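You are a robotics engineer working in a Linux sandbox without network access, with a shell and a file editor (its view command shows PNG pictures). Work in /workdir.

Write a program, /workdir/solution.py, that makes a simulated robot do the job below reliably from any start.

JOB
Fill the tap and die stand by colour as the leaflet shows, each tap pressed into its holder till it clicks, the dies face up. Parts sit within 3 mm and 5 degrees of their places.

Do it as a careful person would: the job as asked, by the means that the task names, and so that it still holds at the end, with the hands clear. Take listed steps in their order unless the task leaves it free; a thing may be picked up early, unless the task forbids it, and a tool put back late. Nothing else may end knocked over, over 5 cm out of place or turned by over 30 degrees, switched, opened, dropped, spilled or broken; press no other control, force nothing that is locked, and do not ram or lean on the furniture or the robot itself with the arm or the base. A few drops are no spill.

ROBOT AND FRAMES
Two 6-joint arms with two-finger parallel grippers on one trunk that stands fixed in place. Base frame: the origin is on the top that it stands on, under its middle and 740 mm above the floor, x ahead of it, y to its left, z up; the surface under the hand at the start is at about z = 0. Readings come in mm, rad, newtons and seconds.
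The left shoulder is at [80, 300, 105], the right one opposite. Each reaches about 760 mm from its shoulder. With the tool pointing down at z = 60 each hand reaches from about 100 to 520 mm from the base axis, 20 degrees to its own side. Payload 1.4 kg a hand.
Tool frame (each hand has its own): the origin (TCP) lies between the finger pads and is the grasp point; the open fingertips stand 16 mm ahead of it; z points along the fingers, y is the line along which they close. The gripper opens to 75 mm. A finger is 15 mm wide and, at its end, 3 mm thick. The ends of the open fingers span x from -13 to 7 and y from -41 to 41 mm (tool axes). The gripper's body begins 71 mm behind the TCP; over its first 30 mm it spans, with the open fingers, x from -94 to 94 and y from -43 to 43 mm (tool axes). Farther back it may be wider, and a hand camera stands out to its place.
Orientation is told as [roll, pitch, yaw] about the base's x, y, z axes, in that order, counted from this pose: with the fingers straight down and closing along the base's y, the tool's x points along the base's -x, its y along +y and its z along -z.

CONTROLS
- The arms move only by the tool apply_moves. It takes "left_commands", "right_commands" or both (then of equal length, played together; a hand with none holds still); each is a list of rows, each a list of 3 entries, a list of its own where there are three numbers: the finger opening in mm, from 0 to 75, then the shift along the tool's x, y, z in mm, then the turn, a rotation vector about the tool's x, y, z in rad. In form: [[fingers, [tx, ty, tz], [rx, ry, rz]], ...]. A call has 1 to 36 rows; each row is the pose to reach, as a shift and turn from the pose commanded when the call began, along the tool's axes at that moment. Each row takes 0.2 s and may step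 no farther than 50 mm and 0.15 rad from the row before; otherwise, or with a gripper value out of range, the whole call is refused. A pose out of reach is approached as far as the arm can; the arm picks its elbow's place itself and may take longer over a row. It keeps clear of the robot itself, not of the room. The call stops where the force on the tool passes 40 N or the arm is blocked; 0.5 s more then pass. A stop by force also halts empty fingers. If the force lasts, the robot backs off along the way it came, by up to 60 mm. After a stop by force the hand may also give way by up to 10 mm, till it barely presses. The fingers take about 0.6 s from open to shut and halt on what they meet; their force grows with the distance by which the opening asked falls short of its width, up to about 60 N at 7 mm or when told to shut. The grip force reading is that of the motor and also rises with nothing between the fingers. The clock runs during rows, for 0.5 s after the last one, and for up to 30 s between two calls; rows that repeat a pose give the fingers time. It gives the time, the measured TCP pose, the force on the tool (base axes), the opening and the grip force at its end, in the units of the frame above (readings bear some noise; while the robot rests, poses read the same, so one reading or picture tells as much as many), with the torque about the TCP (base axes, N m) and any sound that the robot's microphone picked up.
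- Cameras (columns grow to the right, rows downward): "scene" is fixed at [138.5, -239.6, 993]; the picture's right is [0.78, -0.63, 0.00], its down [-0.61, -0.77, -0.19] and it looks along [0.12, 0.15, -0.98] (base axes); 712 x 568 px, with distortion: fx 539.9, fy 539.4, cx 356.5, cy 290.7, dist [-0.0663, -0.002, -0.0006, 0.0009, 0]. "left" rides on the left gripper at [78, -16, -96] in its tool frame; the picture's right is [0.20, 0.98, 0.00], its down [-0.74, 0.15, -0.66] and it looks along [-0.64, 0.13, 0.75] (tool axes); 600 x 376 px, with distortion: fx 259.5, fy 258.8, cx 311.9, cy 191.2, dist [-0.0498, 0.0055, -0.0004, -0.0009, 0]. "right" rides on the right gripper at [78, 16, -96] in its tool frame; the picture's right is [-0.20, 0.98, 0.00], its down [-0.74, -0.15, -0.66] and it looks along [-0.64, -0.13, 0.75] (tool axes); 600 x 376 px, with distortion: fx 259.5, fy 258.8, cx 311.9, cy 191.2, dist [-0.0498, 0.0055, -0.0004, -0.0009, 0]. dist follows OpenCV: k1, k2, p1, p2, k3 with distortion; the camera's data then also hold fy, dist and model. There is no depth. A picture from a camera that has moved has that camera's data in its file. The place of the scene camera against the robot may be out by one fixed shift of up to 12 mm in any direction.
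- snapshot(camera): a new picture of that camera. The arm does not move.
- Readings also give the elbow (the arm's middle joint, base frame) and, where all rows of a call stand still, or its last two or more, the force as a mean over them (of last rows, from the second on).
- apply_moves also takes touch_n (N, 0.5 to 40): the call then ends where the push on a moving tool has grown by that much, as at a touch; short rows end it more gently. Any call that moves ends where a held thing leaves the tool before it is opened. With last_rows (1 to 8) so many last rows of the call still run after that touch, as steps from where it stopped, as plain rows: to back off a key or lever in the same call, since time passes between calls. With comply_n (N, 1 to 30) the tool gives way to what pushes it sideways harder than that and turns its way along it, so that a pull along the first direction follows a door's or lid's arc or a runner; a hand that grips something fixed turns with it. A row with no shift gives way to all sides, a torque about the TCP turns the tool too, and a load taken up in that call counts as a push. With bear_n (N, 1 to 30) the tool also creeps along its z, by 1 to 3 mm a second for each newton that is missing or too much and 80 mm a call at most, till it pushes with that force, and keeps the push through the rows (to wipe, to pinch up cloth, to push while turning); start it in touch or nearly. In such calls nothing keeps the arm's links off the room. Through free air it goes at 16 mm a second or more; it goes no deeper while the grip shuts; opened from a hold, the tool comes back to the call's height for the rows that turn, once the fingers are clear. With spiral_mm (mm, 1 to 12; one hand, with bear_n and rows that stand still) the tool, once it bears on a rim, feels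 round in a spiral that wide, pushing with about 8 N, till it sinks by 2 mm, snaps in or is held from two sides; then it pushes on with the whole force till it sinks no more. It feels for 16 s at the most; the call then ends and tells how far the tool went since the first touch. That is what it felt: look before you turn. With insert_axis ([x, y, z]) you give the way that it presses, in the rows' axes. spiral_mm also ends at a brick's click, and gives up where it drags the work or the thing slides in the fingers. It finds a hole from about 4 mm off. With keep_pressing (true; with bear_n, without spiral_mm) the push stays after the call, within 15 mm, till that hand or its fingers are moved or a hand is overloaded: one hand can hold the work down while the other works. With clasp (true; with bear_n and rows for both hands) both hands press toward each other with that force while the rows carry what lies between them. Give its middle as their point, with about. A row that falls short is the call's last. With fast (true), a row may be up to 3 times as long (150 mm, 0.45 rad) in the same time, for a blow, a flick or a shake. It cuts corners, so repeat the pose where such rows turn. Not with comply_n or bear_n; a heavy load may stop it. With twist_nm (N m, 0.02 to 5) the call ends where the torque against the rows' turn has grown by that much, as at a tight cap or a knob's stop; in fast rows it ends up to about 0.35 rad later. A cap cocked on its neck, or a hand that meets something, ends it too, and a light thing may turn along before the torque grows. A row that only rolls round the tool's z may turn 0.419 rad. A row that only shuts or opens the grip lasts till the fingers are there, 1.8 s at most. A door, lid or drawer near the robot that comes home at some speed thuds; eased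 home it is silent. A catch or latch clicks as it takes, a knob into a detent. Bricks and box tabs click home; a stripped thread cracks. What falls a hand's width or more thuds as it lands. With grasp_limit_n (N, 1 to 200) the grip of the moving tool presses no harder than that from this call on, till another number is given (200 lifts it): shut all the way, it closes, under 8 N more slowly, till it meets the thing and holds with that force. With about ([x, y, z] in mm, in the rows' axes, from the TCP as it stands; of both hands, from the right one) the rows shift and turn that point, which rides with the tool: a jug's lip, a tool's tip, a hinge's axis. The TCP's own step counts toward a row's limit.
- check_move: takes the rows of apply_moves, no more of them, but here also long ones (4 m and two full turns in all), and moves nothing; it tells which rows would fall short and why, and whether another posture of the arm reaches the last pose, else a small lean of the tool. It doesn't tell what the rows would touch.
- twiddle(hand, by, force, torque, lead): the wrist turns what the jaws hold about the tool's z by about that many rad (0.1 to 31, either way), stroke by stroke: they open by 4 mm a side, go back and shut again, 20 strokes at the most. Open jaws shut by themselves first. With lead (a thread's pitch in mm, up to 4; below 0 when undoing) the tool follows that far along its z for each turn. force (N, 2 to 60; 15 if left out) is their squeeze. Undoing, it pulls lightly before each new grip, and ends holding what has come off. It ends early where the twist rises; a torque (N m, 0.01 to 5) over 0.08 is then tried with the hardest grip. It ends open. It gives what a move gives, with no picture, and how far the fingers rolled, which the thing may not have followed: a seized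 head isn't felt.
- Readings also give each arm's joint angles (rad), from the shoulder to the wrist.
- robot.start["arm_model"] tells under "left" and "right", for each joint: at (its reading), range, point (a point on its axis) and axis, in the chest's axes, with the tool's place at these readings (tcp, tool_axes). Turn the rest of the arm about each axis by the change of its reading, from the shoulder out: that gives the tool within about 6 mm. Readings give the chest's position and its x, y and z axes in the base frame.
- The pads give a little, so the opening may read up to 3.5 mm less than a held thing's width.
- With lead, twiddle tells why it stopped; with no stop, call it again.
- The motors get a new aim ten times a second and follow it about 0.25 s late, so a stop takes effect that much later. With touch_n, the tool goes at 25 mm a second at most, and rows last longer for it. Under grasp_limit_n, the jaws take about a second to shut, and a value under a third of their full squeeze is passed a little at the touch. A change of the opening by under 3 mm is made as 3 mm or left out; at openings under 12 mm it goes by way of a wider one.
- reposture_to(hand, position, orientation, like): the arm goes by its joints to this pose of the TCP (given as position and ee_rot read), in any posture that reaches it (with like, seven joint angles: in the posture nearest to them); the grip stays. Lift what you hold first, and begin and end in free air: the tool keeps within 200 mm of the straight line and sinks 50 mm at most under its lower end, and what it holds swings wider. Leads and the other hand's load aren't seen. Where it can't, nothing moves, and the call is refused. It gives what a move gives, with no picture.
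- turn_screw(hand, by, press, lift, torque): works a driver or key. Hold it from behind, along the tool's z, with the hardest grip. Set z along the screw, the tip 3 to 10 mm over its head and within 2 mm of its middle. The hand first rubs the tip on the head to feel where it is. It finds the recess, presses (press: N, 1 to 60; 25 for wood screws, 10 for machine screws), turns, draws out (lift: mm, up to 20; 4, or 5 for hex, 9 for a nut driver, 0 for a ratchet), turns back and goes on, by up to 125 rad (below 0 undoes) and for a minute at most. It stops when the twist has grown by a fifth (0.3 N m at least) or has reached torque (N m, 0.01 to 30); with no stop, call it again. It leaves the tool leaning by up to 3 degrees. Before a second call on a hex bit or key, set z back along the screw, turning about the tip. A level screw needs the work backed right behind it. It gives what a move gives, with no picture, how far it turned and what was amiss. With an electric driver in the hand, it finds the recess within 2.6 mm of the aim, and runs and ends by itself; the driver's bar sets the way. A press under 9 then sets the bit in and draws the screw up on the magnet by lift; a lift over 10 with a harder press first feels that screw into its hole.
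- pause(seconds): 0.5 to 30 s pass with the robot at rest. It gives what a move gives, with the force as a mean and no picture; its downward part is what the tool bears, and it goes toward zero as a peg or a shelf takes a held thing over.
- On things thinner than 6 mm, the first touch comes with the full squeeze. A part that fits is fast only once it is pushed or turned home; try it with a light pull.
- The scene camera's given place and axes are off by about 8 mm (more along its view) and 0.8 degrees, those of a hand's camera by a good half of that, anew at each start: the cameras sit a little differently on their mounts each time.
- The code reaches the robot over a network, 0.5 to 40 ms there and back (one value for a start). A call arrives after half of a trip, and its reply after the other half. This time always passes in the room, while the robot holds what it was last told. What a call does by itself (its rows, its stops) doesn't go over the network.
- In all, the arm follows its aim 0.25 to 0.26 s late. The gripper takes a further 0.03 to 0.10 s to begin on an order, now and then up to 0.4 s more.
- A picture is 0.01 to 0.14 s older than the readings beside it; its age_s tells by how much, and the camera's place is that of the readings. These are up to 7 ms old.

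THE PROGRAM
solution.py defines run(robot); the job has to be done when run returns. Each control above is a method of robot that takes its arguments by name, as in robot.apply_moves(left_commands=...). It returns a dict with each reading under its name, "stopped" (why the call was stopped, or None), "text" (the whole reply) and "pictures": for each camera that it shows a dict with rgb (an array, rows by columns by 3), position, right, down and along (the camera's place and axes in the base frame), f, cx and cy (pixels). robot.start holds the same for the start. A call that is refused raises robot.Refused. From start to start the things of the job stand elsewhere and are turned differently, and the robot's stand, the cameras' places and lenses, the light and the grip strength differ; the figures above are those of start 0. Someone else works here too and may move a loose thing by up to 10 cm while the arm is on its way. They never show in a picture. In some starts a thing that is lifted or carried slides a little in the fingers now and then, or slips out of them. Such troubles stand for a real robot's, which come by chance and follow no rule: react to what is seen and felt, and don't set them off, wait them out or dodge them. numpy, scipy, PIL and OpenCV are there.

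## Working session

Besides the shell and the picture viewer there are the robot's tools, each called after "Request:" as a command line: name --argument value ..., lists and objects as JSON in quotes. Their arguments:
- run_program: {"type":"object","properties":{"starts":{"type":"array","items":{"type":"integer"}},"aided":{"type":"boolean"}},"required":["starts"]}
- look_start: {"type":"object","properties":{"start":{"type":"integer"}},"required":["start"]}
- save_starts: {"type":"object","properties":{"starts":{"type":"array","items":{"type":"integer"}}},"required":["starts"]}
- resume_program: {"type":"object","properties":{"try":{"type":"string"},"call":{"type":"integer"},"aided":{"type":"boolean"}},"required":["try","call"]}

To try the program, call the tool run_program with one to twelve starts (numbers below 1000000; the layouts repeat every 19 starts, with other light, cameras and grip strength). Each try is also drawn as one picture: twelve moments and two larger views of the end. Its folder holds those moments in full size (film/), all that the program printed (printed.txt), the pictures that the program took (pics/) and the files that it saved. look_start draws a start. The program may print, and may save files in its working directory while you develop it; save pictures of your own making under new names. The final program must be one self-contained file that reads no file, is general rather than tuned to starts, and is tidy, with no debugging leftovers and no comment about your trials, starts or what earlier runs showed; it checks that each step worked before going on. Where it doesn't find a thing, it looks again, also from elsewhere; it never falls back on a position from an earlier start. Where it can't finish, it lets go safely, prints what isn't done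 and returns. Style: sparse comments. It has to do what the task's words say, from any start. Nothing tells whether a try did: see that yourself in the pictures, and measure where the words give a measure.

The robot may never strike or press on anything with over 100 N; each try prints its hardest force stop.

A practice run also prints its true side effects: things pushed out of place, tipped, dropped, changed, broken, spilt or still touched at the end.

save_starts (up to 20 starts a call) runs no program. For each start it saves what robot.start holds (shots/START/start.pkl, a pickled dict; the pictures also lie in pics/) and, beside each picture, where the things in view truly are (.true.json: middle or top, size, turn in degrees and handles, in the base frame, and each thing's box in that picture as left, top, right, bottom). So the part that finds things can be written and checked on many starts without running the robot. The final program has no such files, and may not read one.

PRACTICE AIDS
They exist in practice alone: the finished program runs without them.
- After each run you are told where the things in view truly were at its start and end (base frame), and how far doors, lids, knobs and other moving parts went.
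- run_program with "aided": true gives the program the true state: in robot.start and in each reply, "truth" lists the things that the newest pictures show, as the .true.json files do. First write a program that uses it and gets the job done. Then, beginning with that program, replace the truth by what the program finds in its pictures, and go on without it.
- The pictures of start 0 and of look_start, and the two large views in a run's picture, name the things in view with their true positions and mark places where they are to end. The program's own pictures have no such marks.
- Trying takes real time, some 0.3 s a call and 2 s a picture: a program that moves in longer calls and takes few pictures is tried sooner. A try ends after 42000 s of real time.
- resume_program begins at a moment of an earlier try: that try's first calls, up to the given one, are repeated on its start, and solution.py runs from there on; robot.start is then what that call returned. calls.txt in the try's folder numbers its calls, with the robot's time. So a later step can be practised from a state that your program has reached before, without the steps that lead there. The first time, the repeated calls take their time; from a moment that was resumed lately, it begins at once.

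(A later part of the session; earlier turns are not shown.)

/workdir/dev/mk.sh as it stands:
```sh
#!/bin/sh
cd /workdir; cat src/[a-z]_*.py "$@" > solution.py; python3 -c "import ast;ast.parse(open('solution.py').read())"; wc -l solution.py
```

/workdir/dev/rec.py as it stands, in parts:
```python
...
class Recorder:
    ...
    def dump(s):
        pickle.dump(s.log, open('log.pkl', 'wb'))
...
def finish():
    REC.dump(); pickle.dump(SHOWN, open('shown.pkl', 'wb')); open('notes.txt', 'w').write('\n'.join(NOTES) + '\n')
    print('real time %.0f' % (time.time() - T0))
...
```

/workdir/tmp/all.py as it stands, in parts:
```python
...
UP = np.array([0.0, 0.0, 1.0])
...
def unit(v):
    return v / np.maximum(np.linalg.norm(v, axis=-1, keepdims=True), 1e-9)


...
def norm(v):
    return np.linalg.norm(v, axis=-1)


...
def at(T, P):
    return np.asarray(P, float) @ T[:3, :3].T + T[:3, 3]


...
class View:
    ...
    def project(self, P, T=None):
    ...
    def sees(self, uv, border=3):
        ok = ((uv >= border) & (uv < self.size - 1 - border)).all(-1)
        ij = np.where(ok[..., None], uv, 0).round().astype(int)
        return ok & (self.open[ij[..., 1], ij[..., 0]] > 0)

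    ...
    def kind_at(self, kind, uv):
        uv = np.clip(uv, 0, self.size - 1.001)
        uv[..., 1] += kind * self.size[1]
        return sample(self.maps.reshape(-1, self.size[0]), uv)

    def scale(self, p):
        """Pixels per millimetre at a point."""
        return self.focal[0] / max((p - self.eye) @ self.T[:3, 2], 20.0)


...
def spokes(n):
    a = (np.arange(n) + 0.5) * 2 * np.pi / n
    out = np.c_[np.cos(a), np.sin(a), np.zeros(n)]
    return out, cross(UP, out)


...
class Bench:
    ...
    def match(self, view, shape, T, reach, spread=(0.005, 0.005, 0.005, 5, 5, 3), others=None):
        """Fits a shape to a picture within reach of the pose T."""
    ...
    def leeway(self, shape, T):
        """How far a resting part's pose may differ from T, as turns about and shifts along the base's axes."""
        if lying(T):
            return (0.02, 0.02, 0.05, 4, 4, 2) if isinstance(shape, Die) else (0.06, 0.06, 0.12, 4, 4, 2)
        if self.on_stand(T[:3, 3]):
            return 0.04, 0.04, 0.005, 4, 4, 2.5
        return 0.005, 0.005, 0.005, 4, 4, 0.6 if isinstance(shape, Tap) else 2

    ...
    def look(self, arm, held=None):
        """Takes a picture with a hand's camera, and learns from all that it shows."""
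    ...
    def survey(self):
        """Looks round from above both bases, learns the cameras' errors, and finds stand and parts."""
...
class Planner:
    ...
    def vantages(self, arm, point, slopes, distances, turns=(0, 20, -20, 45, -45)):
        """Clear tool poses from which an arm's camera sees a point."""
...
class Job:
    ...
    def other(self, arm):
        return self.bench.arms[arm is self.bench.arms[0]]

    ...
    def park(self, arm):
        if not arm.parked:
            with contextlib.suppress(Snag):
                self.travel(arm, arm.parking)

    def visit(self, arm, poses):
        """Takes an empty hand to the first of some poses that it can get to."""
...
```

View /workdir/tmp/a.png

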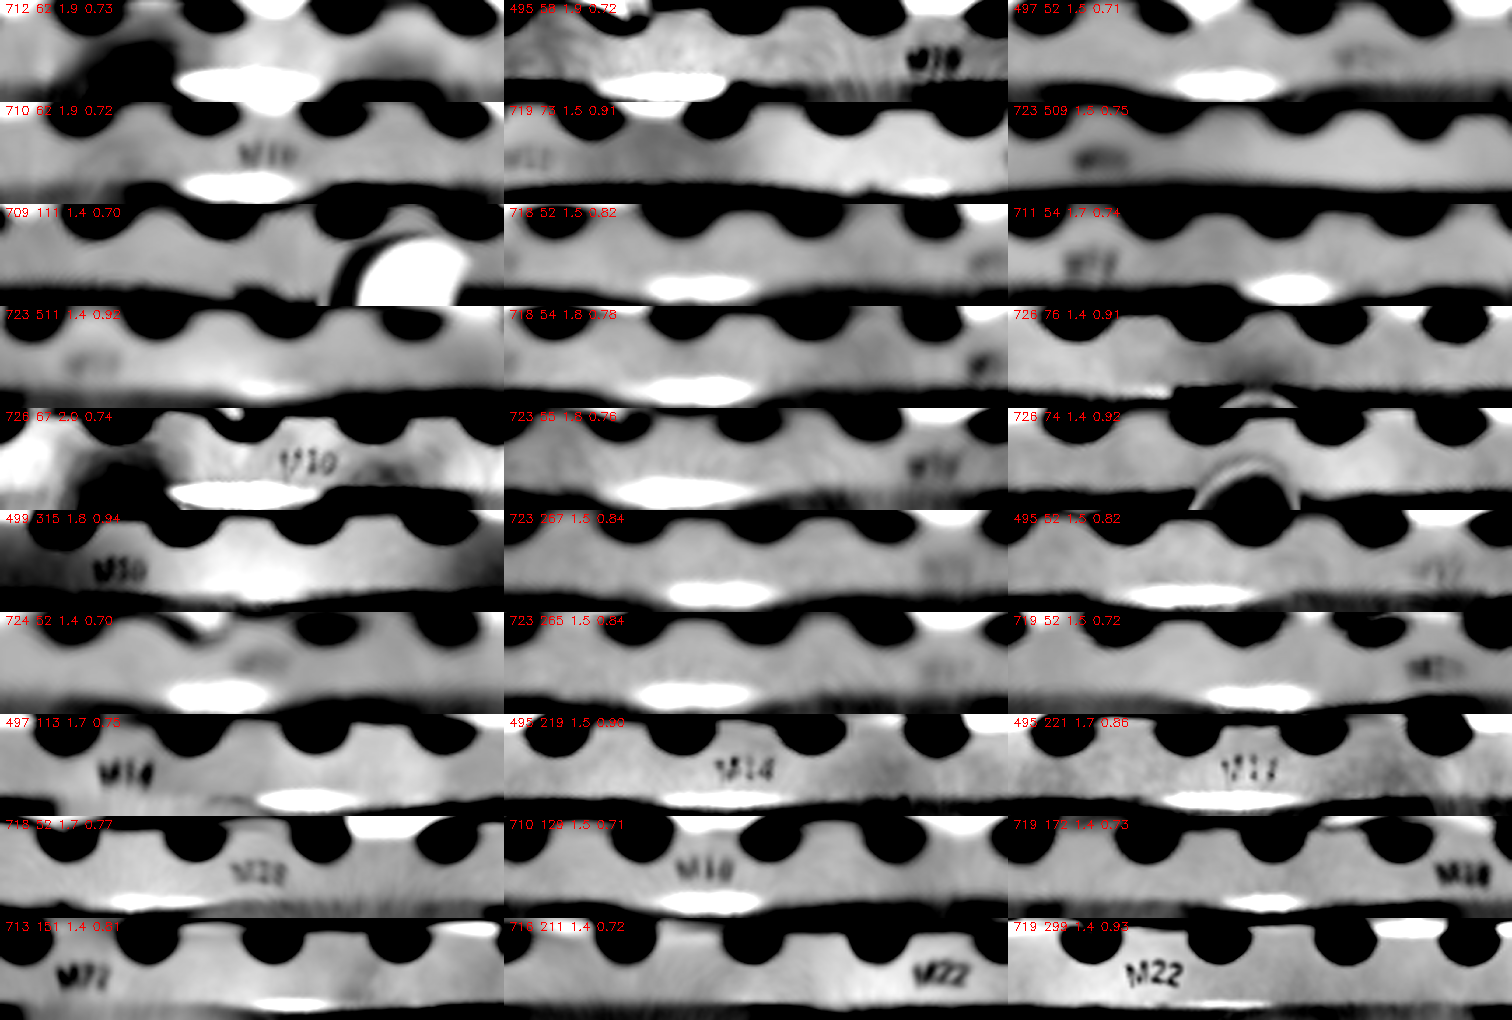

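```bash
cd /workdir && for f in $(grep -l "Not done" runs/0[4-6]*/printed.txt); do d=$(dirname $f); l=$(grep "Not done" $f | cut -c10-90); n=$(echo "$l" | tr -cd ',' | wc -c); [ $n -gt 1 ] && continue; w=$(echo $l | awk '{print $1}'); k=$(echo $l | awk '{print $2}' | tr -d ','); echo "${d#runs/} $l | $( [ -f $d/notes.txt ] && grep "TRUE $w .*$k \[" $d/notes.txt | tail -1 | sed 's/.*'$k' \[/[/' | cut -c1-40)"; done; grep -h "DROP" runs/0[4-6]*/notes.txt | awk '{print $4}' | sort | uniq -c; grep -n "def explain" -B42 -A12 src/d_space.py | head -75
```

```text
044_start466  blue tap (the arm was stopped) | 
044_start476  green holder (the arm was stopped), green tap | 
051_start502  yellow die (the arm was stopped), blue tap | [426.0, 129.0, 6.0] tilt 180 [0.0, 11.0]
051_start503  green tap, blue tap | 
052_start503  blue tap | 
053_start467  yellow die | 
053_start473  yellow die (the part is not where it was) | 
059_start487  yellow holder (the arm was stopped), yellow tap | 
061_start498  blue tap (no safe way to take it) | 
068_start719  yellow tap (no safe way to take it) | [404.0, -52.0, 10.0] tilt 97 [-2.0, 22.0
068_start726  yellow tap (not found) | [444.0, -68.0, 5.0] tilt 90 [0.0, 11.0]
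      9 die
      9 holder
      9 tap
1-
2-
3-# ---------------------------------------------------------------- free space
4-
5-class Ground:
6-    """Heights of whatever stands about unrecognised, from where pictures show bare bench."""
7-    CELL, TALL = 5.0, 400.0
8-
9-    def __init__(self):
10-        self.grid = np.stack(np.meshgrid(np.arange(-60, 780, self.CELL), np.arange(-780, 660, self.CELL), indexing="ij"), -1)
11-        self.top, self.field = np.full(self.grid.shape[:2], self.TALL), None
12-
13-    def carve(self, view):
14-        bare = (view.maps[TABLE] > 0.6 * STEPS).astype(np.uint8) & view.open
15-        bare = cv2.erode(cv2.morphologyEx(bare, cv2.MORPH_OPEN, np.ones((5, 5), np.uint8)), np.ones((3, 3), np.uint8))
16-        for z in range(0, 150, 10):
17-            i, j = np.nonzero(self.top > z)
18-            P = np.c_[self.grid[i, j], np.full(len(i), z)]
19-            uv, d = view.project(P), P - view.eye
20-            ahead, far = d @ view.T[:3, 2], np.linalg.norm(d, axis=1)
21-            ok = view.sees(uv) & (ahead > 0.55 * far) & (-d[:, 2] > 0.35 * far) & (view.focal[0] > 0.42 * ahead)
22-            ok[ok] = bare[tuple(uv[ok].round().astype(int).T[::-1])] > 0
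23-            self.top[i[ok], j[ok]] = z
24-        self.field = None
25-
26:    def explain(self, T, half, rounding, height=0):
27-        """Clears the footprint of something that is known by its shape."""
28-        inside = norm(np.maximum(np.abs((self.grid - T[:2, 3]) @ T[:2, :2]) - half, 0)) < rounding
29-        self.top[inside] = np.minimum(self.top[inside], height)
30-        self.field = None
31-
32-    def near_bare(self, P, reach=35):
33-        far = ndimage.distance_transform_edt(ndimage.grey_closing(self.top, 3) > 0) * self.CELL
34-        return sample(packed(far), np.atleast_2d((P[..., :2] - self.grid[0, 0]) / self.CELL)[..., ::-1]) < reach
35-
36-    def distance(self, P):
37-        if self.field is None:
38-            top = ndimage.grey_closing(ndimage.grey_opening(self.top, 2), 3)
```

```bash
cd /workdir && cat > dev/e24.py <<'EOF'


def run(robot):
    global REC
    REC = Recorder(robot); out = []; RAD = np.arange(0.3, 1.101, 0.02)
    try:
        job = Job(REC); b = job.bench; b.survey()
        for s in b.shapes[:2]:
            T = b.things[s].T; p = at(T, UP * s.height)
            for arm in sorted(b.arms, key=lambda a: norm(p[:2] - a.chain.base))[:2 - s.colour]:
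                job.park(job.other(arm))
                for slopes in ((65, 75), (50, 55), (40, 45)):
                    for turns in job.SIDES:
                        with contextlib.suppress(Snag):
                            if not job.visit(arm, job.planner.vantages(arm, p, slopes, (160, 180, 220, 270), turns)): continue
                            v = b.look(arm); f = b.match(v, s, b.things[s].T, 8, b.leeway(s, T))
                            uv = v.project(at(f.T, spokes(144)[0][:, None] * RAD[:, None] * s.radius + UP * s.height))
                            out.append(dict(n=len(REC.log) - 1, side=arm.side, colour=s.colour, scale=v.scale(p), el=unit(v.eye - p)[2], slope=slopes[0], support=f.support, shown=f.shown, sees=v.sees(uv), maps=np.array([v.kind_at(k, uv) for k in range(8)]), up=True))
        job.done = set(b.shapes); job.finish()
    except Exception: print(traceback.format_exc()[-400:])
    pickle.dump(out, open('polar.pkl', 'wb')); print(len(out))
EOF
sh dev/mk.sh dev/rec.py dev/e24.py
```

```text
2483 solution.py
```

Request:
run_program --starts '[723,716,497,495,718,724,720,712]' --aided true

```text
start 723: the program ran to its end; ended at 156 s after 73 calls; force stops 0; side effects: none; picture: runs/069_start723/film.png
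truly, at the start (base frame, mm): yellow tap holder middle [257.0, -346.0, 23.0], turned -69.0 degrees; yellow banded die middle [472.0, 208.0, 6.0], turned 40.0 degrees; red tap holder middle [416.0, -304.0, 23.0], turned 95.0 degrees; red banded die middle [298.0, 153.0, 7.0], turned -95.0 degrees; green tap holder middle [148.0, -312.0, 23.0], turned 107.0 degrees; green banded die middle [403.0, 138.0, 9.0], turned -86.0 degrees; blue tap holder middle [331.0, -356.0, 23.0], turned 104.0 degrees; blue banded die middle [31.0, 103.0, 11.0], turned 172.0 degrees; yellow ringed tap middle [310.0, 60.0, 49.0], turned -94.0 degrees; red ringed tap middle [180.0, 69.0, 54.0], turned -94.0 degrees; green ringed tap middle [374.0, 56.0, 61.0], turned -94.0 degrees; blue ringed tap middle [245.0, 64.0, 64.0], turned -94.0 degrees; knurled nut middle [307.0, 388.0, 86.0], turned -90.0 degrees; scrap tray middle [307.0, 261.0, 15.0], turned -90.0 degrees; chaser middle [331.0, 409.0, 45.0], turned -45.0 degrees; pipe guide middle [307.0, 433.0, 77.0], turned -90.0 degrees
truly, at the end (base frame, mm): yellow tap holder middle [257.0, -346.0, 23.0], turned -69.0 degrees; yellow banded die middle [472.0, 208.0, 6.0], turned 40.0 degrees; red tap holder middle [416.0, -304.0, 23.0], turned 95.0 degrees; red banded die middle [298.0, 153.0, 7.0], turned -95.0 degrees; green tap holder middle [148.0, -312.0, 23.0], turned 107.0 degrees; green banded die middle [403.0, 138.0, 9.0], turned -86.0 degrees; blue tap holder middle [331.0, -356.0, 23.0], turned 104.0 degrees; blue banded die middle [31.0, 103.0, 11.0], turned 172.0 degrees; yellow ringed tap middle [310.0, 60.0, 49.0], turned -94.0 degrees; red ringed tap middle [180.0, 69.0, 54.0], turned -94.0 degrees; green ringed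 tap middle [374.0, 56.0, 61.0], turned -94.0 degrees; blue ringed tap middle [245.0, 64.0, 64.0], turned -94.0 degrees; knurled nut middle [307.0, 388.0, 86.0], turned -90.0 degrees; pipe guide middle [307.0, 433.0, 77.0], turned -90.0 degrees; chaser middle [283.0, 409.0, 45.0], turned -135.0 degrees; die head cover middle [307.0, 433.0, 71.0], turned -90.0 degrees
All dies, holders and taps are in place.
14

start 716: the program ran to its end; ended at 169 s after 82 calls; force stops 0; side effects: none; picture: runs/069_start716/film.png
truly, at the start (base frame, mm): yellow tap holder middle [334.0, -374.0, 23.0], turned 25.0 degrees; yellow banded die middle [526.0, 75.0, 6.0], turned -61.0 degrees; red tap holder middle [484.0, -220.0, 23.0], turned 6.0 degrees; red banded die middle [372.0, 81.0, 7.0], turned -126.0 degrees; green tap holder middle [245.0, -314.0, 23.0], turned 23.0 degrees; green banded die middle [448.0, 78.0, 9.0], turned -88.0 degrees; blue tap holder middle [492.0, -365.0, 23.0], turned -115.0 degrees; blue banded die middle [163.0, -25.0, 11.0], turned 43.0 degrees; yellow ringed tap middle [383.0, 9.0, 49.0], turned -89.0 degrees; red ringed tap middle [253.0, 8.0, 54.0], turned -89.0 degrees; green ringed tap middle [448.0, 10.0, 61.0], turned -89.0 degrees; blue ringed tap middle [318.0, 8.0, 64.0], turned -89.0 degrees; knurled nut middle [357.0, 338.0, 86.0], turned -90.0 degrees; pipe guide middle [357.0, 383.0, 77.0], turned -90.0 degrees; die head cover middle [357.0, 383.0, 71.0], turned -90.0 degrees; chaser middle [333.0, 359.0, 45.0], turned -135.0 degrees
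truly, at the end (base frame, mm): yellow tap holder middle [334.0, -374.0, 23.0], turned 25.0 degrees; yellow banded die middle [526.0, 75.0, 6.0], turned -61.0 degrees; red tap holder middle [484.0, -220.0, 23.0], turned 6.0 degrees; red banded die middle [372.0, 81.0, 7.0], turned -126.0 degrees; green tap holder middle [245.0, -314.0, 23.0], turned 23.0 degrees; green banded die middle [448.0, 78.0, 9.0], turned -88.0 degrees; blue tap holder middle [492.0, -365.0, 23.0], turned -115.0 degrees; blue banded die middle [163.0, -25.0, 11.0], turned 43.0 degrees; yellow ringed tap middle [383.0, 9.0, 49.0], turned -89.0 degrees; red ringed tap middle [253.0, 8.0, 54.0], turned -89.0 degrees; green ringed tap middle [448.0, 10.0, 61.0], turned -89.0 degrees; blue ringed tap middle [318.0, 8.0, 64.0], turned -89.0 degrees; knurled nut middle [357.0, 338.0, 86.0], turned -90.0 degrees; pipe guide middle [357.0, 383.0, 77.0], turned -90.0 degrees; chaser middle [333.0, 359.0, 45.0], turned -135.0 degrees; die head cover middle [357.0, 383.0, 71.0], turned -90.0 degrees
All dies, holders and taps are in place.
18

start 497: the program ran to its end; ended at 178 s after 80 calls; force stops 0; side effects: none; picture: runs/069_start497/film.png
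truly, at the start (base frame, mm): yellow tap holder middle [211.0, -413.0, 23.0], turned -51.0 degrees; yellow banded die middle [512.0, 96.0, 6.0], turned -19.0 degrees; red tap holder middle [483.0, -348.0, 23.0], turned 45.0 degrees; red banded die middle [242.0, 71.0, 7.0], turned 180.0 degrees; green tap holder middle [202.0, -289.0, 23.0], turned 158.0 degrees; green banded die middle [366.0, 77.0, 9.0], turned 39.0 degrees; blue tap holder middle [349.0, -415.0, 23.0], turned -140.0 degrees; blue banded die middle [212.0, 182.0, 11.0], turned -172.0 degrees; yellow ringed tap middle [402.0, 6.0, 49.0], turned -90.0 degrees; red ringed tap middle [272.0, 6.0, 54.0], turned -90.0 degrees; green ringed tap middle [467.0, 6.0, 61.0], turned -90.0 degrees; blue ringed tap middle [337.0, 6.0, 64.0], turned -90.0 degrees; knurled nut middle [357.0, 338.0, 86.0], turned -90.0 degrees; chaser middle [381.0, 359.0, 45.0], turned -45.0 degrees; pipe guide middle [357.0, 383.0, 77.0], turned -90.0 degrees; die head cover middle [357.0, 383.0, 71.0], turned -90.0 degrees
truly, at the end (base frame, mm): yellow tap holder middle [211.0, -413.0, 23.0], turned -51.0 degrees; yellow banded die middle [512.0, 96.0, 6.0], turned -19.0 degrees; red tap holder middle [483.0, -348.0, 23.0], turned 45.0 degrees; red banded die middle [242.0, 71.0, 7.0], turned 180.0 degrees; green tap holder middle [202.0, -289.0, 23.0], turned 158.0 degrees; green banded die middle [366.0, 77.0, 9.0], turned 39.0 degrees; blue tap holder middle [349.0, -415.0, 23.0], turned -140.0 degrees; blue banded die middle [212.0, 182.0, 11.0], turned -172.0 degrees; yellow ringed tap middle [402.0, 6.0, 49.0], turned -90.0 degrees; red ringed tap middle [272.0, 6.0, 54.0], turned -90.0 degrees; green ringed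 tap middle [467.0, 6.0, 61.0], turned -90.0 degrees; blue ringed tap middle [337.0, 6.0, 64.0], turned -90.0 degrees; pipe guide middle [357.0, 383.0, 77.0], turned -90.0 degrees; die head cover middle [357.0, 383.0, 71.0], turned -90.0 degrees; knurled nut middle [357.0, 428.0, 86.0], turned -90.0 degrees; chaser middle [381.0, 359.0, 45.0], turned -45.0 degrees
All dies, holders and taps are in place.
17

start 495: the program ran to its end; ended at 156 s after 75 calls; force stops 0; side effects: none; picture: runs/069_start495/film.png
truly, at the start (base frame, mm): yellow tap holder middle [257.0, -346.0, 23.0], turned -69.0 degrees; yellow banded die middle [472.0, 208.0, 6.0], turned 40.0 degrees; red tap holder middle [416.0, -304.0, 23.0], turned 95.0 degrees; red banded die middle [298.0, 153.0, 7.0], turned -95.0 degrees; green tap holder middle [148.0, -312.0, 23.0], turned 107.0 degrees; green banded die middle [403.0, 138.0, 9.0], turned -86.0 degrees; blue tap holder middle [331.0, -356.0, 23.0], turned 104.0 degrees; blue banded die middle [31.0, 103.0, 11.0], turned 172.0 degrees; yellow ringed tap middle [310.0, 60.0, 49.0], turned -94.0 degrees; red ringed tap middle [180.0, 69.0, 54.0], turned -94.0 degrees; green ringed tap middle [374.0, 56.0, 61.0], turned -94.0 degrees; blue ringed tap middle [245.0, 64.0, 64.0], turned -94.0 degrees; knurled nut middle [307.0, 388.0, 86.0], turned -90.0 degrees; scrap tray middle [307.0, 261.0, 15.0], turned -90.0 degrees; chaser middle [331.0, 409.0, 45.0], turned -45.0 degrees; pipe guide middle [307.0, 433.0, 77.0], turned -90.0 degrees
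truly, at the end (base frame, mm): yellow tap holder middle [257.0, -346.0, 23.0], turned -69.0 degrees; yellow banded die middle [472.0, 208.0, 6.0], turned 40.0 degrees; red tap holder middle [416.0, -304.0, 23.0], turned 95.0 degrees; red banded die middle [298.0, 153.0, 7.0], turned -95.0 degrees; green tap holder middle [148.0, -312.0, 23.0], turned 107.0 degrees; green banded die middle [403.0, 138.0, 9.0], turned -86.0 degrees; blue tap holder middle [331.0, -356.0, 23.0], turned 104.0 degrees; blue banded die middle [31.0, 103.0, 11.0], turned 172.0 degrees; yellow ringed tap middle [310.0, 60.0, 49.0], turned -94.0 degrees; red ringed tap middle [180.0, 69.0, 54.0], turned -94.0 degrees; green ringed tap middle [374.0, 56.0, 61.0], turned -94.0 degrees; blue ringed tap middle [245.0, 64.0, 64.0], turned -94.0 degrees; knurled nut middle [307.0, 388.0, 86.0], turned -90.0 degrees; pipe guide middle [307.0, 433.0, 77.0], turned -90.0 degrees; die head cover middle [307.0, 433.0, 71.0], turned -90.0 degrees; chaser middle [331.0, 409.0, 45.0], turned -45.0 degrees
All dies, holders and taps are in place.
15

start 718: the program ran to its end; ended at 176 s after 82 calls; force stops 0; side effects: none; picture: runs/069_start718/film.png
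truly, at the start (base frame, mm): yellow tap holder middle [163.0, -246.0, 23.0], turned -96.0 degrees; yellow banded die middle [466.0, 190.0, 6.0], turned 85.0 degrees; red tap holder middle [437.0, -343.0, 23.0], turned 8.0 degrees; red banded die middle [280.0, 145.0, 7.0], turned -102.0 degrees; green tap holder middle [279.0, -352.0, 23.0], turned -157.0 degrees; green banded die middle [383.0, 155.0, 9.0], turned -84.0 degrees; blue tap holder middle [431.0, -265.0, 23.0], turned -86.0 degrees; blue banded die middle [44.0, 110.0, 11.0], turned 98.0 degrees; yellow ringed tap middle [323.0, 63.0, 49.0], turned -94.0 degrees; red ringed tap middle [193.0, 72.0, 54.0], turned -94.0 degrees; green ringed tap middle [388.0, 59.0, 61.0], turned -94.0 degrees; blue ringed tap middle [258.0, 68.0, 64.0], turned -94.0 degrees; knurled nut middle [307.0, 388.0, 86.0], turned -90.0 degrees; scrap tray middle [307.0, 261.0, 15.0], turned -90.0 degrees; chaser middle [331.0, 409.0, 45.0], turned -45.0 degrees; pipe guide middle [307.0, 433.0, 77.0], turned -90.0 degrees
truly, at the end (base frame, mm): yellow tap holder middle [163.0, -246.0, 23.0], turned -96.0 degrees; yellow banded die middle [466.0, 190.0, 6.0], turned 85.0 degrees; red tap holder middle [437.0, -343.0, 23.0], turned 8.0 degrees; red banded die middle [280.0, 145.0, 7.0], turned -102.0 degrees; green tap holder middle [279.0, -352.0, 23.0], turned -157.0 degrees; green banded die middle [383.0, 155.0, 9.0], turned -84.0 degrees; blue tap holder middle [431.0, -265.0, 23.0], turned -86.0 degrees; blue banded die middle [44.0, 110.0, 11.0], turned 98.0 degrees; yellow ringed tap middle [323.0, 63.0, 49.0], turned -94.0 degrees; red ringed tap middle [193.0, 72.0, 54.0], turned -94.0 degrees; green ringed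 tap middle [388.0, 59.0, 61.0], turned -94.0 degrees; blue ringed tap middle [258.0, 68.0, 64.0], turned -94.0 degrees; knurled nut middle [307.0, 388.0, 86.0], turned -90.0 degrees; pipe guide middle [307.0, 433.0, 77.0], turned -90.0 degrees; die head cover middle [307.0, 433.0, 71.0], turned -90.0 degrees; chaser middle [331.0, 409.0, 45.0], turned -45.0 degrees
All dies, holders and taps are in place.
18

start 724: the program ran to its end; ended at 170 s after 80 calls; force stops 0; side effects: none; picture: runs/069_start724/film.png
truly, at the start (base frame, mm): yellow tap holder middle [243.0, -413.0, 23.0], turned 104.0 degrees; yellow banded die middle [461.0, 80.0, 6.0], turned -82.0 degrees; red tap holder middle [478.0, -398.0, 23.0], turned -26.0 degrees; red banded die middle [246.0, 52.0, 7.0], turned 148.0 degrees; green tap holder middle [236.0, -310.0, 23.0], turned 146.0 degrees; green banded die middle [372.0, 80.0, 9.0], turned -99.0 degrees; blue tap holder middle [364.0, -434.0, 23.0], turned -112.0 degrees; blue banded die middle [99.0, 34.0, 11.0], turned -168.0 degrees; yellow ringed tap middle [453.0, -3.0, 49.0], turned -96.0 degrees; red ringed tap middle [324.0, 10.0, 54.0], turned -96.0 degrees; green ringed tap middle [518.0, -9.0, 61.0], turned -96.0 degrees; blue ringed tap middle [389.0, 4.0, 64.0], turned -96.0 degrees; knurled nut middle [357.0, 338.0, 86.0], turned -90.0 degrees; pipe guide middle [357.0, 383.0, 77.0], turned -90.0 degrees; die head cover middle [357.0, 383.0, 71.0], turned -90.0 degrees; chaser middle [333.0, 359.0, 45.0], turned -135.0 degrees
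truly, at the end (base frame, mm): yellow tap holder middle [243.0, -413.0, 23.0], turned 104.0 degrees; yellow banded die middle [461.0, 80.0, 6.0], turned -82.0 degrees; red tap holder middle [478.0, -398.0, 23.0], turned -26.0 degrees; red banded die middle [246.0, 52.0, 7.0], turned 148.0 degrees; green tap holder middle [236.0, -310.0, 23.0], turned 146.0 degrees; green banded die middle [372.0, 80.0, 9.0], turned -99.0 degrees; blue tap holder middle [364.0, -434.0, 23.0], turned -112.0 degrees; blue banded die middle [99.0, 34.0, 11.0], turned -168.0 degrees; yellow ringed tap middle [453.0, -3.0, 49.0], turned -96.0 degrees; red ringed tap middle [324.0, 10.0, 54.0], turned -96.0 degrees; green ringed tap middle [518.0, -9.0, 61.0], turned -96.0 degrees; blue ringed tap middle [389.0, 4.0, 64.0], turned -96.0 degrees; knurled nut middle [357.0, 338.0, 86.0], turned -90.0 degrees; pipe guide middle [357.0, 383.0, 77.0], turned -90.0 degrees; chaser middle [333.0, 359.0, 45.0], turned -135.0 degrees; die head cover middle [357.0, 383.0, 71.0], turned -90.0 degrees
All dies, holders and taps are in place.
17

start 720: the program ran to its end; ended at 130 s after 63 calls; force stops 0; side effects: none; picture: runs/069_start720/film.png
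truly, at the start (base frame, mm): yellow tap holder middle [344.0, -419.0, 23.0], turned -1.0 degrees; yellow banded die middle [663.0, 6.0, 6.0], turned -27.0 degrees; red tap holder middle [493.0, -341.0, 23.0], turned 150.0 degrees; red banded die middle [346.0, 85.0, 7.0], turned -70.0 degrees; green tap holder middle [207.0, -247.0, 23.0], turned 82.0 degrees; green banded die middle [540.0, 35.0, 9.0], turned -71.0 degrees; blue tap holder middle [486.0, -436.0, 23.0], turned 61.0 degrees; blue banded die middle [154.0, 183.0, 11.0], turned 77.0 degrees; yellow ringed tap middle [321.0, 1.0, 49.0], turned -83.0 degrees; red ringed tap middle [192.0, -16.0, 54.0], turned -83.0 degrees; green ringed tap middle [385.0, 9.0, 61.0], turned -83.0 degrees; blue ringed tap middle [256.0, -8.0, 64.0], turned -83.0 degrees; knurled nut middle [357.0, 338.0, 86.0], turned -90.0 degrees; pipe guide middle [357.0, 383.0, 77.0], turned -90.0 degrees; die head cover middle [357.0, 383.0, 71.0], turned -90.0 degrees; chaser middle [381.0, 407.0, 45.0], turned 45.0 degrees
truly, at the end (base frame, mm): yellow tap holder middle [344.0, -419.0, 23.0], turned -1.0 degrees; yellow banded die middle [663.0, 6.0, 6.0], turned -27.0 degrees; red tap holder middle [493.0, -341.0, 23.0], turned 150.0 degrees; red banded die middle [346.0, 85.0, 7.0], turned -70.0 degrees; green tap holder middle [207.0, -247.0, 23.0], turned 82.0 degrees; green banded die middle [540.0, 35.0, 9.0], turned -71.0 degrees; blue tap holder middle [486.0, -436.0, 23.0], turned 61.0 degrees; blue banded die middle [154.0, 183.0, 11.0], turned 77.0 degrees; yellow ringed tap middle [321.0, 1.0, 49.0], turned -83.0 degrees; red ringed tap middle [192.0, -16.0, 54.0], turned -83.0 degrees; green ringed tap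 middle [385.0, 9.0, 61.0], turned -83.0 degrees; blue ringed tap middle [256.0, -8.0, 64.0], turned -83.0 degrees; knurled nut middle [357.0, 338.0, 86.0], turned -90.0 degrees; pipe guide middle [357.0, 383.0, 77.0], turned -90.0 degrees; die head cover middle [357.0, 383.0, 71.0], turned -90.0 degrees; scrap tray middle [357.0, 211.0, 15.0], turned -90.0 degrees
All dies, holders and taps are in place.
9

start 712: the program ran to its end; ended at 156 s after 75 calls; force stops 0; side effects: none; picture: runs/069_start712/film.png
truly, at the start (base frame, mm): yellow tap holder middle [331.0, -399.0, 23.0], turned 94.0 degrees; yellow banded die middle [495.0, 239.0, 6.0], turned -157.0 degrees; red tap holder middle [484.0, -196.0, 23.0], turned -39.0 degrees; red banded die middle [388.0, 130.0, 7.0], turned 88.0 degrees; green tap holder middle [226.0, -376.0, 23.0], turned 49.0 degrees; green banded die middle [457.0, 151.0, 9.0], turned -87.0 degrees; blue tap holder middle [493.0, -388.0, 23.0], turned -32.0 degrees; red ringed tap middle [240.0, 55.0, 54.0], turned -87.0 degrees; green ringed tap middle [435.0, 66.0, 61.0], turned -87.0 degrees; blue ringed tap middle [305.0, 58.0, 64.0], turned -87.0 degrees; knurled nut middle [357.0, 388.0, 86.0], turned -90.0 degrees; scrap tray middle [357.0, 261.0, 15.0], turned -90.0 degrees; chaser middle [333.0, 409.0, 45.0], turned -135.0 degrees; pipe guide middle [357.0, 433.0, 77.0], turned -90.0 degrees; die head cover middle [357.0, 433.0, 71.0], turned -90.0 degrees; knurled nut middle [357.0, 478.0, 86.0], turned -90.0 degrees
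truly, at the end (base frame, mm): yellow tap holder middle [331.0, -399.0, 23.0], turned 94.0 degrees; yellow banded die middle [495.0, 239.0, 6.0], turned -157.0 degrees; red tap holder middle [484.0, -196.0, 23.0], turned -39.0 degrees; red banded die middle [388.0, 130.0, 7.0], turned 88.0 degrees; green tap holder middle [226.0, -376.0, 23.0], turned 49.0 degrees; green banded die middle [457.0, 151.0, 9.0], turned -87.0 degrees; blue tap holder middle [493.0, -388.0, 23.0], turned -32.0 degrees; blue banded die middle [211.0, 180.0, 11.0], turned 167.0 degrees; yellow ringed tap middle [370.0, 62.0, 49.0], turned -87.0 degrees; green ringed tap middle [435.0, 66.0, 61.0], turned -87.0 degrees; blue ringed tap middle [305.0, 58.0, 64.0], turned -87.0 degrees; knurled nut middle [357.0, 388.0, 86.0], turned -90.0 degrees; pipe guide middle [357.0, 433.0, 77.0], turned -90.0 degrees; die head cover middle [357.0, 433.0, 71.0], turned -90.0 degrees; knurled nut middle [357.0, 478.0, 86.0], turned -90.0 degrees; scrap tray middle [357.0, 261.0, 15.0], turned -90.0 degrees
All dies, holders and taps are in place.
15
```

```bash
cd /workdir && cp tmp/final_v15.py solution.py && wc -l src/*.py && diff -r src tmp/src_v15 | head -60
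```

```text
   191 src/a_geom.py
   578 src/b_vision.py
   363 src/c_arm.py
    69 src/d_space.py
   309 src/e_bench.py
   320 src/f_plan.py
   578 src/g_job.py
  2408 total
diff -r src/b_vision.py tmp/src_v15/b_vision.py
5c5
< YELLOW, RED, GREEN, BLUE, TABLE, WOOD, STEEL, LIGHT, PURE_YELLOW = range(9)
---
> YELLOW, RED, GREEN, BLUE, TABLE, WOOD, STEEL, LIGHT = range(8)
28,31c28
<     # Shaded wood looks yellow too, but is darker or redder than the paint.
<     pure = value > (0.62 + 0.4 * ramp(rg, 0.16, 0.3)) * np.average(value, weights=table * lit + 1e-3)
<     maps = [m * lit for m in (yellow, red, green, blue, table, wood, steel)] + [log.mean(2) * 1.5, yellow * lit * pure]
<     return np.array([packed(m) for m in maps])
---
>     return np.array([packed(m * lit) for m in (yellow, red, green, blue, table, wood, steel)] + [packed(log.mean(2) * 1.5)])
92c89
<         paint = (self.maps[PURE_YELLOW if colour == YELLOW else colour] > 0.55 * STEPS) & (self.open > 0)
---
>         paint = (self.maps[colour] > 0.55 * STEPS) & (self.rgb.max(2) > 90 * STEPS * (colour == YELLOW)) & (self.open > 0)
414c411
<         # Against shaded wood, yellow paint only shows by its brightness.
---
>         # Shaded wood looks yellow too, but is darker than the paint.
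```

```bash
cd /workdir && cat src/a_geom.py && cat dev/ed.py dev/mk.sh
```

```text
"""Fills the tap and die stand by colour: the dies, then the holders, then each tap pressed in till it clicks.

Parts and stand are found by fitting their outlines to the pictures; the same fits calibrate cameras and arms.
Lengths are in mm, and poses are 4 x 4 matrices in the base frame.
"""
import contextlib
import copy
import functools
import itertools

import cv2
import numpy as np
from scipy import ndimage
from scipy.sparse.csgraph import dijkstra
from scipy.spatial.transform import Rotation

UP = np.array([0.0, 0.0, 1.0])
DOWN = np.diag([-1.0, 1.0, -1.0])
COLOURS = ("yellow", "red", "green", "blue")


class Snag(Exception):
    """A step did not go as planned."""


# ---------------------------------------------------------------- geometry

def unit(v):
    return v / np.maximum(np.linalg.norm(v, axis=-1, keepdims=True), 1e-9)


def cross(a, b):
    a, b = np.asarray(a), np.asarray(b)
    return a[..., [1, 2, 0]] * b[..., [2, 0, 1]] - a[..., [2, 0, 1]] * b[..., [1, 2, 0]]


def norm(v):
    return np.linalg.norm(v, axis=-1)


def rot(v):
    return cv2.Rodrigues(np.asarray(v, float))[0]


def rotvec(R):
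    return Rotation.from_matrix(R).as_rotvec()


def pose(R=None, p=(0, 0, 0)):
    T = np.eye(4)
    if R is not None:
        T[:3, :3] = R
    T[:3, 3] = p
    return T


def inv(T):
    return pose(T[:3, :3].T, -T[:3, :3].T @ T[:3, 3])


def at(T, P):
    return np.asarray(P, float) @ T[:3, :3].T + T[:3, 3]


def shifted(T, d):
    return pose(T[:3, :3], T[:3, 3] + d)


def nudged(T, x):
    return T @ pose(rot(x[:3]), x[3:6])


def flat(x, y, z=0.0, yaw=0.0):
    return pose(rot(UP * yaw), (x, y, z))


def tool_rot(yaw, tilt):
    """Fingers closing level, leaning by tilt towards the heading yaw."""
    return rot(UP * yaw) @ rot([0, -tilt, 0]) @ DOWN


def turn_onto(a, b):
    c = cross(a, b)
    return rot(unit(c) * np.arctan2(np.linalg.norm(c), a @ b))


def angle(a, b):
    return np.degrees(np.arctan2(np.linalg.norm(cross(a, b)), a @ b))


def between(A, B, f):
    return pose(rot(rotvec(B[:3, :3] @ A[:3, :3].T) * f) @ A[:3, :3], A[:3, 3] * (1 - f) + B[:3, 3] * f)


def frame(y, z):
    x = unit(cross(y, z))
    return np.c_[x, cross(z, x), z]


def upright(T):
    return T[2, 2] > 0.7


def lying(T):
    return abs(T[2, 2]) <= 0.7


def endwise(held):
    """Whether the fingers close along a part's axis, given its pose in the tool's frame."""
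    return abs(held[1, 2]) > 0.7


JOINTS = [0, 1, 3, 4, 5, 6]


class Chain:
    """Kinematics of one arm, referred to its upright posture."""
    ZERO = np.array([0, 0, 0, 0, np.pi / 2, 0])
    lean = np.eye(4)

    def __init__(self, model, chest):
        self.limits = np.array(model["range"])[JOINTS]
        self.zero = np.array(model["at"])[JOINTS]
        self.point = np.array(model["point"])[JOINTS] + chest
        self.axis = unit(np.array(model["axis"])[JOINTS])
        self.tool = pose(Rotation.from_matrix(np.array(model["tool_axes"]).T).as_matrix(), model["tcp"] + chest)
        tool, self.point, axis = self.links(self.ZERO)
        self.zero, self.axis, self.tool = self.ZERO, np.round(axis), pose(None, tool[:3, 3])
        self.base = self.point[0, :2].copy()
        self.point[:, 1] = self.tool[1, 3] = self.base[1]
        self.wrist = np.array([self.point[5, 0], self.base[1], self.point[4, 2]])

    def links(self, q):
        T, points, axes = self.lean, [], []
        for p, a, turn in zip(self.point, self.axis, q - self.zero):
            points.append(at(T, p))
            axes.append(T[:3, :3] @ a)
            R = rot(a * turn)
            T = T @ pose(R, p - R @ p)
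        return T @ self.tool, np.array(points), np.array(axes)

    def frames(self, Q):
        """Each link's displacement from the upright posture, for many postures at once."""
        T, out = self.lean, []
        for p, a, turn in zip(self.point, self.axis, (Q - self.zero).T):
            K, M = cross(np.eye(3), a), np.tile(np.eye(4), (len(Q), 1, 1))
            M[:, :3, :3] += np.sin(turn)[:, None, None] * K + (1 - np.cos(turn))[:, None, None] * (K @ K)
            M[:, :3, 3] = p - M[:, :3, :3] @ p
            T = T @ M
            out.append(T)
        return out

    def fk(self, q):
        return self.links(q)[0]

    def jacobian(self, q, point=(0, 0, 0)):
        T, points, axes = self.links(q)
        return np.vstack([cross(axes, at(T, point) - points).T, axes.T])

    def ik(self, T):
        T = inv(self.lean) @ T
        R, P = T[:3, :3], self.point
        W = T[:3, 3] - R @ (self.tool[:3, 3] - self.wrist)
        heading = np.arctan2(W[1] - self.base[1], W[0] - self.base[0])
        R = rot(-UP * heading) @ R
        pitch = np.arctan2(R[0, 2], R[2, 2]) % (2 * np.pi)
        swing, roll = -np.arcsin(np.clip(R[1, 2], -1, 1)), np.arctan2(R[1, 0], R[1, 1])
        upper, fore, hand = (complex(d[2], d[0]) for d in (P[2] - P[1], P[3] - P[2], self.wrist - P[3]))
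        goal = complex(W[2] - P[1, 2], np.hypot(*(W[:2] - self.base)) - P[1, 0] + P[0, 0]) - hand * np.exp(1j * pitch)
        c = (abs(goal) ** 2 - abs(upper) ** 2 - abs(fore) ** 2) / (2 * abs(upper) * abs(fore))
        if abs(c) > 1:
            return None
        elbow = np.arccos(c) - np.angle(fore / upper)
        shoulder = np.angle(goal / (upper + fore * np.exp(1j * elbow)))
        return self.ZERO + np.array([heading * self.axis[0, 2], shoulder, elbow, pitch - shoulder - elbow,
                                     swing * self.axis[4, 0], roll * self.axis[5, 2]])

    def postures(self, poses):
        """The postures for a line of poses, up to the first that is out of reach."""
        return list(itertools.takewhile(lambda q: q is not None, map(self.ik, poses)))

    def margin(self, q):
        return -1.0 if q is None else min((q - self.limits[:, 0]).min(), (self.limits[:, 1] - q).min())

    def weight(self, q):
        """Rough gravity torque on each joint, N m."""
        T, points, axes = self.links(q)
        masses = ((1, 1.2, points[1:3].mean(0)), (2, 1.0, points[2:4].mean(0)), (3, 0.45, points[4]),
                  (5, 0.9, at(T, (-35, 0, -100))))
        lever = np.array([sum(m * (p - points[j]) for last, m, p in masses if last >= j) for j in range(6)])
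        return -9.81e-3 * (lever[:, 1] * axes[:, 0] - lever[:, 0] * axes[:, 1])
def sub(f,a,b,n=1):
    s=open(f).read(); assert s.count(a)>=1,(f,a)
    if n==1: assert s.count(a)==1,(f,a,s.count(a))
    open(f,'w').write(s.replace(a,b))
def cut(f,a,b,new):
    s=open(f).read(); i=s.index(a); j=s.index(b,i) if b else len(s)
    open(f,'w').write(s[:i]+new+s[j:])
A,B,C,D,E,F,G=['/workdir/src/'+n+'.py' for n in 'a_geom b_vision c_arm d_space e_bench f_plan g_job'.split()]
#!/bin/sh
cd /workdir; cat src/[a-z]_*.py "$@" > solution.py; python3 -c "import ast;ast.parse(open('solution.py').read())"; wc -l solution.py
```

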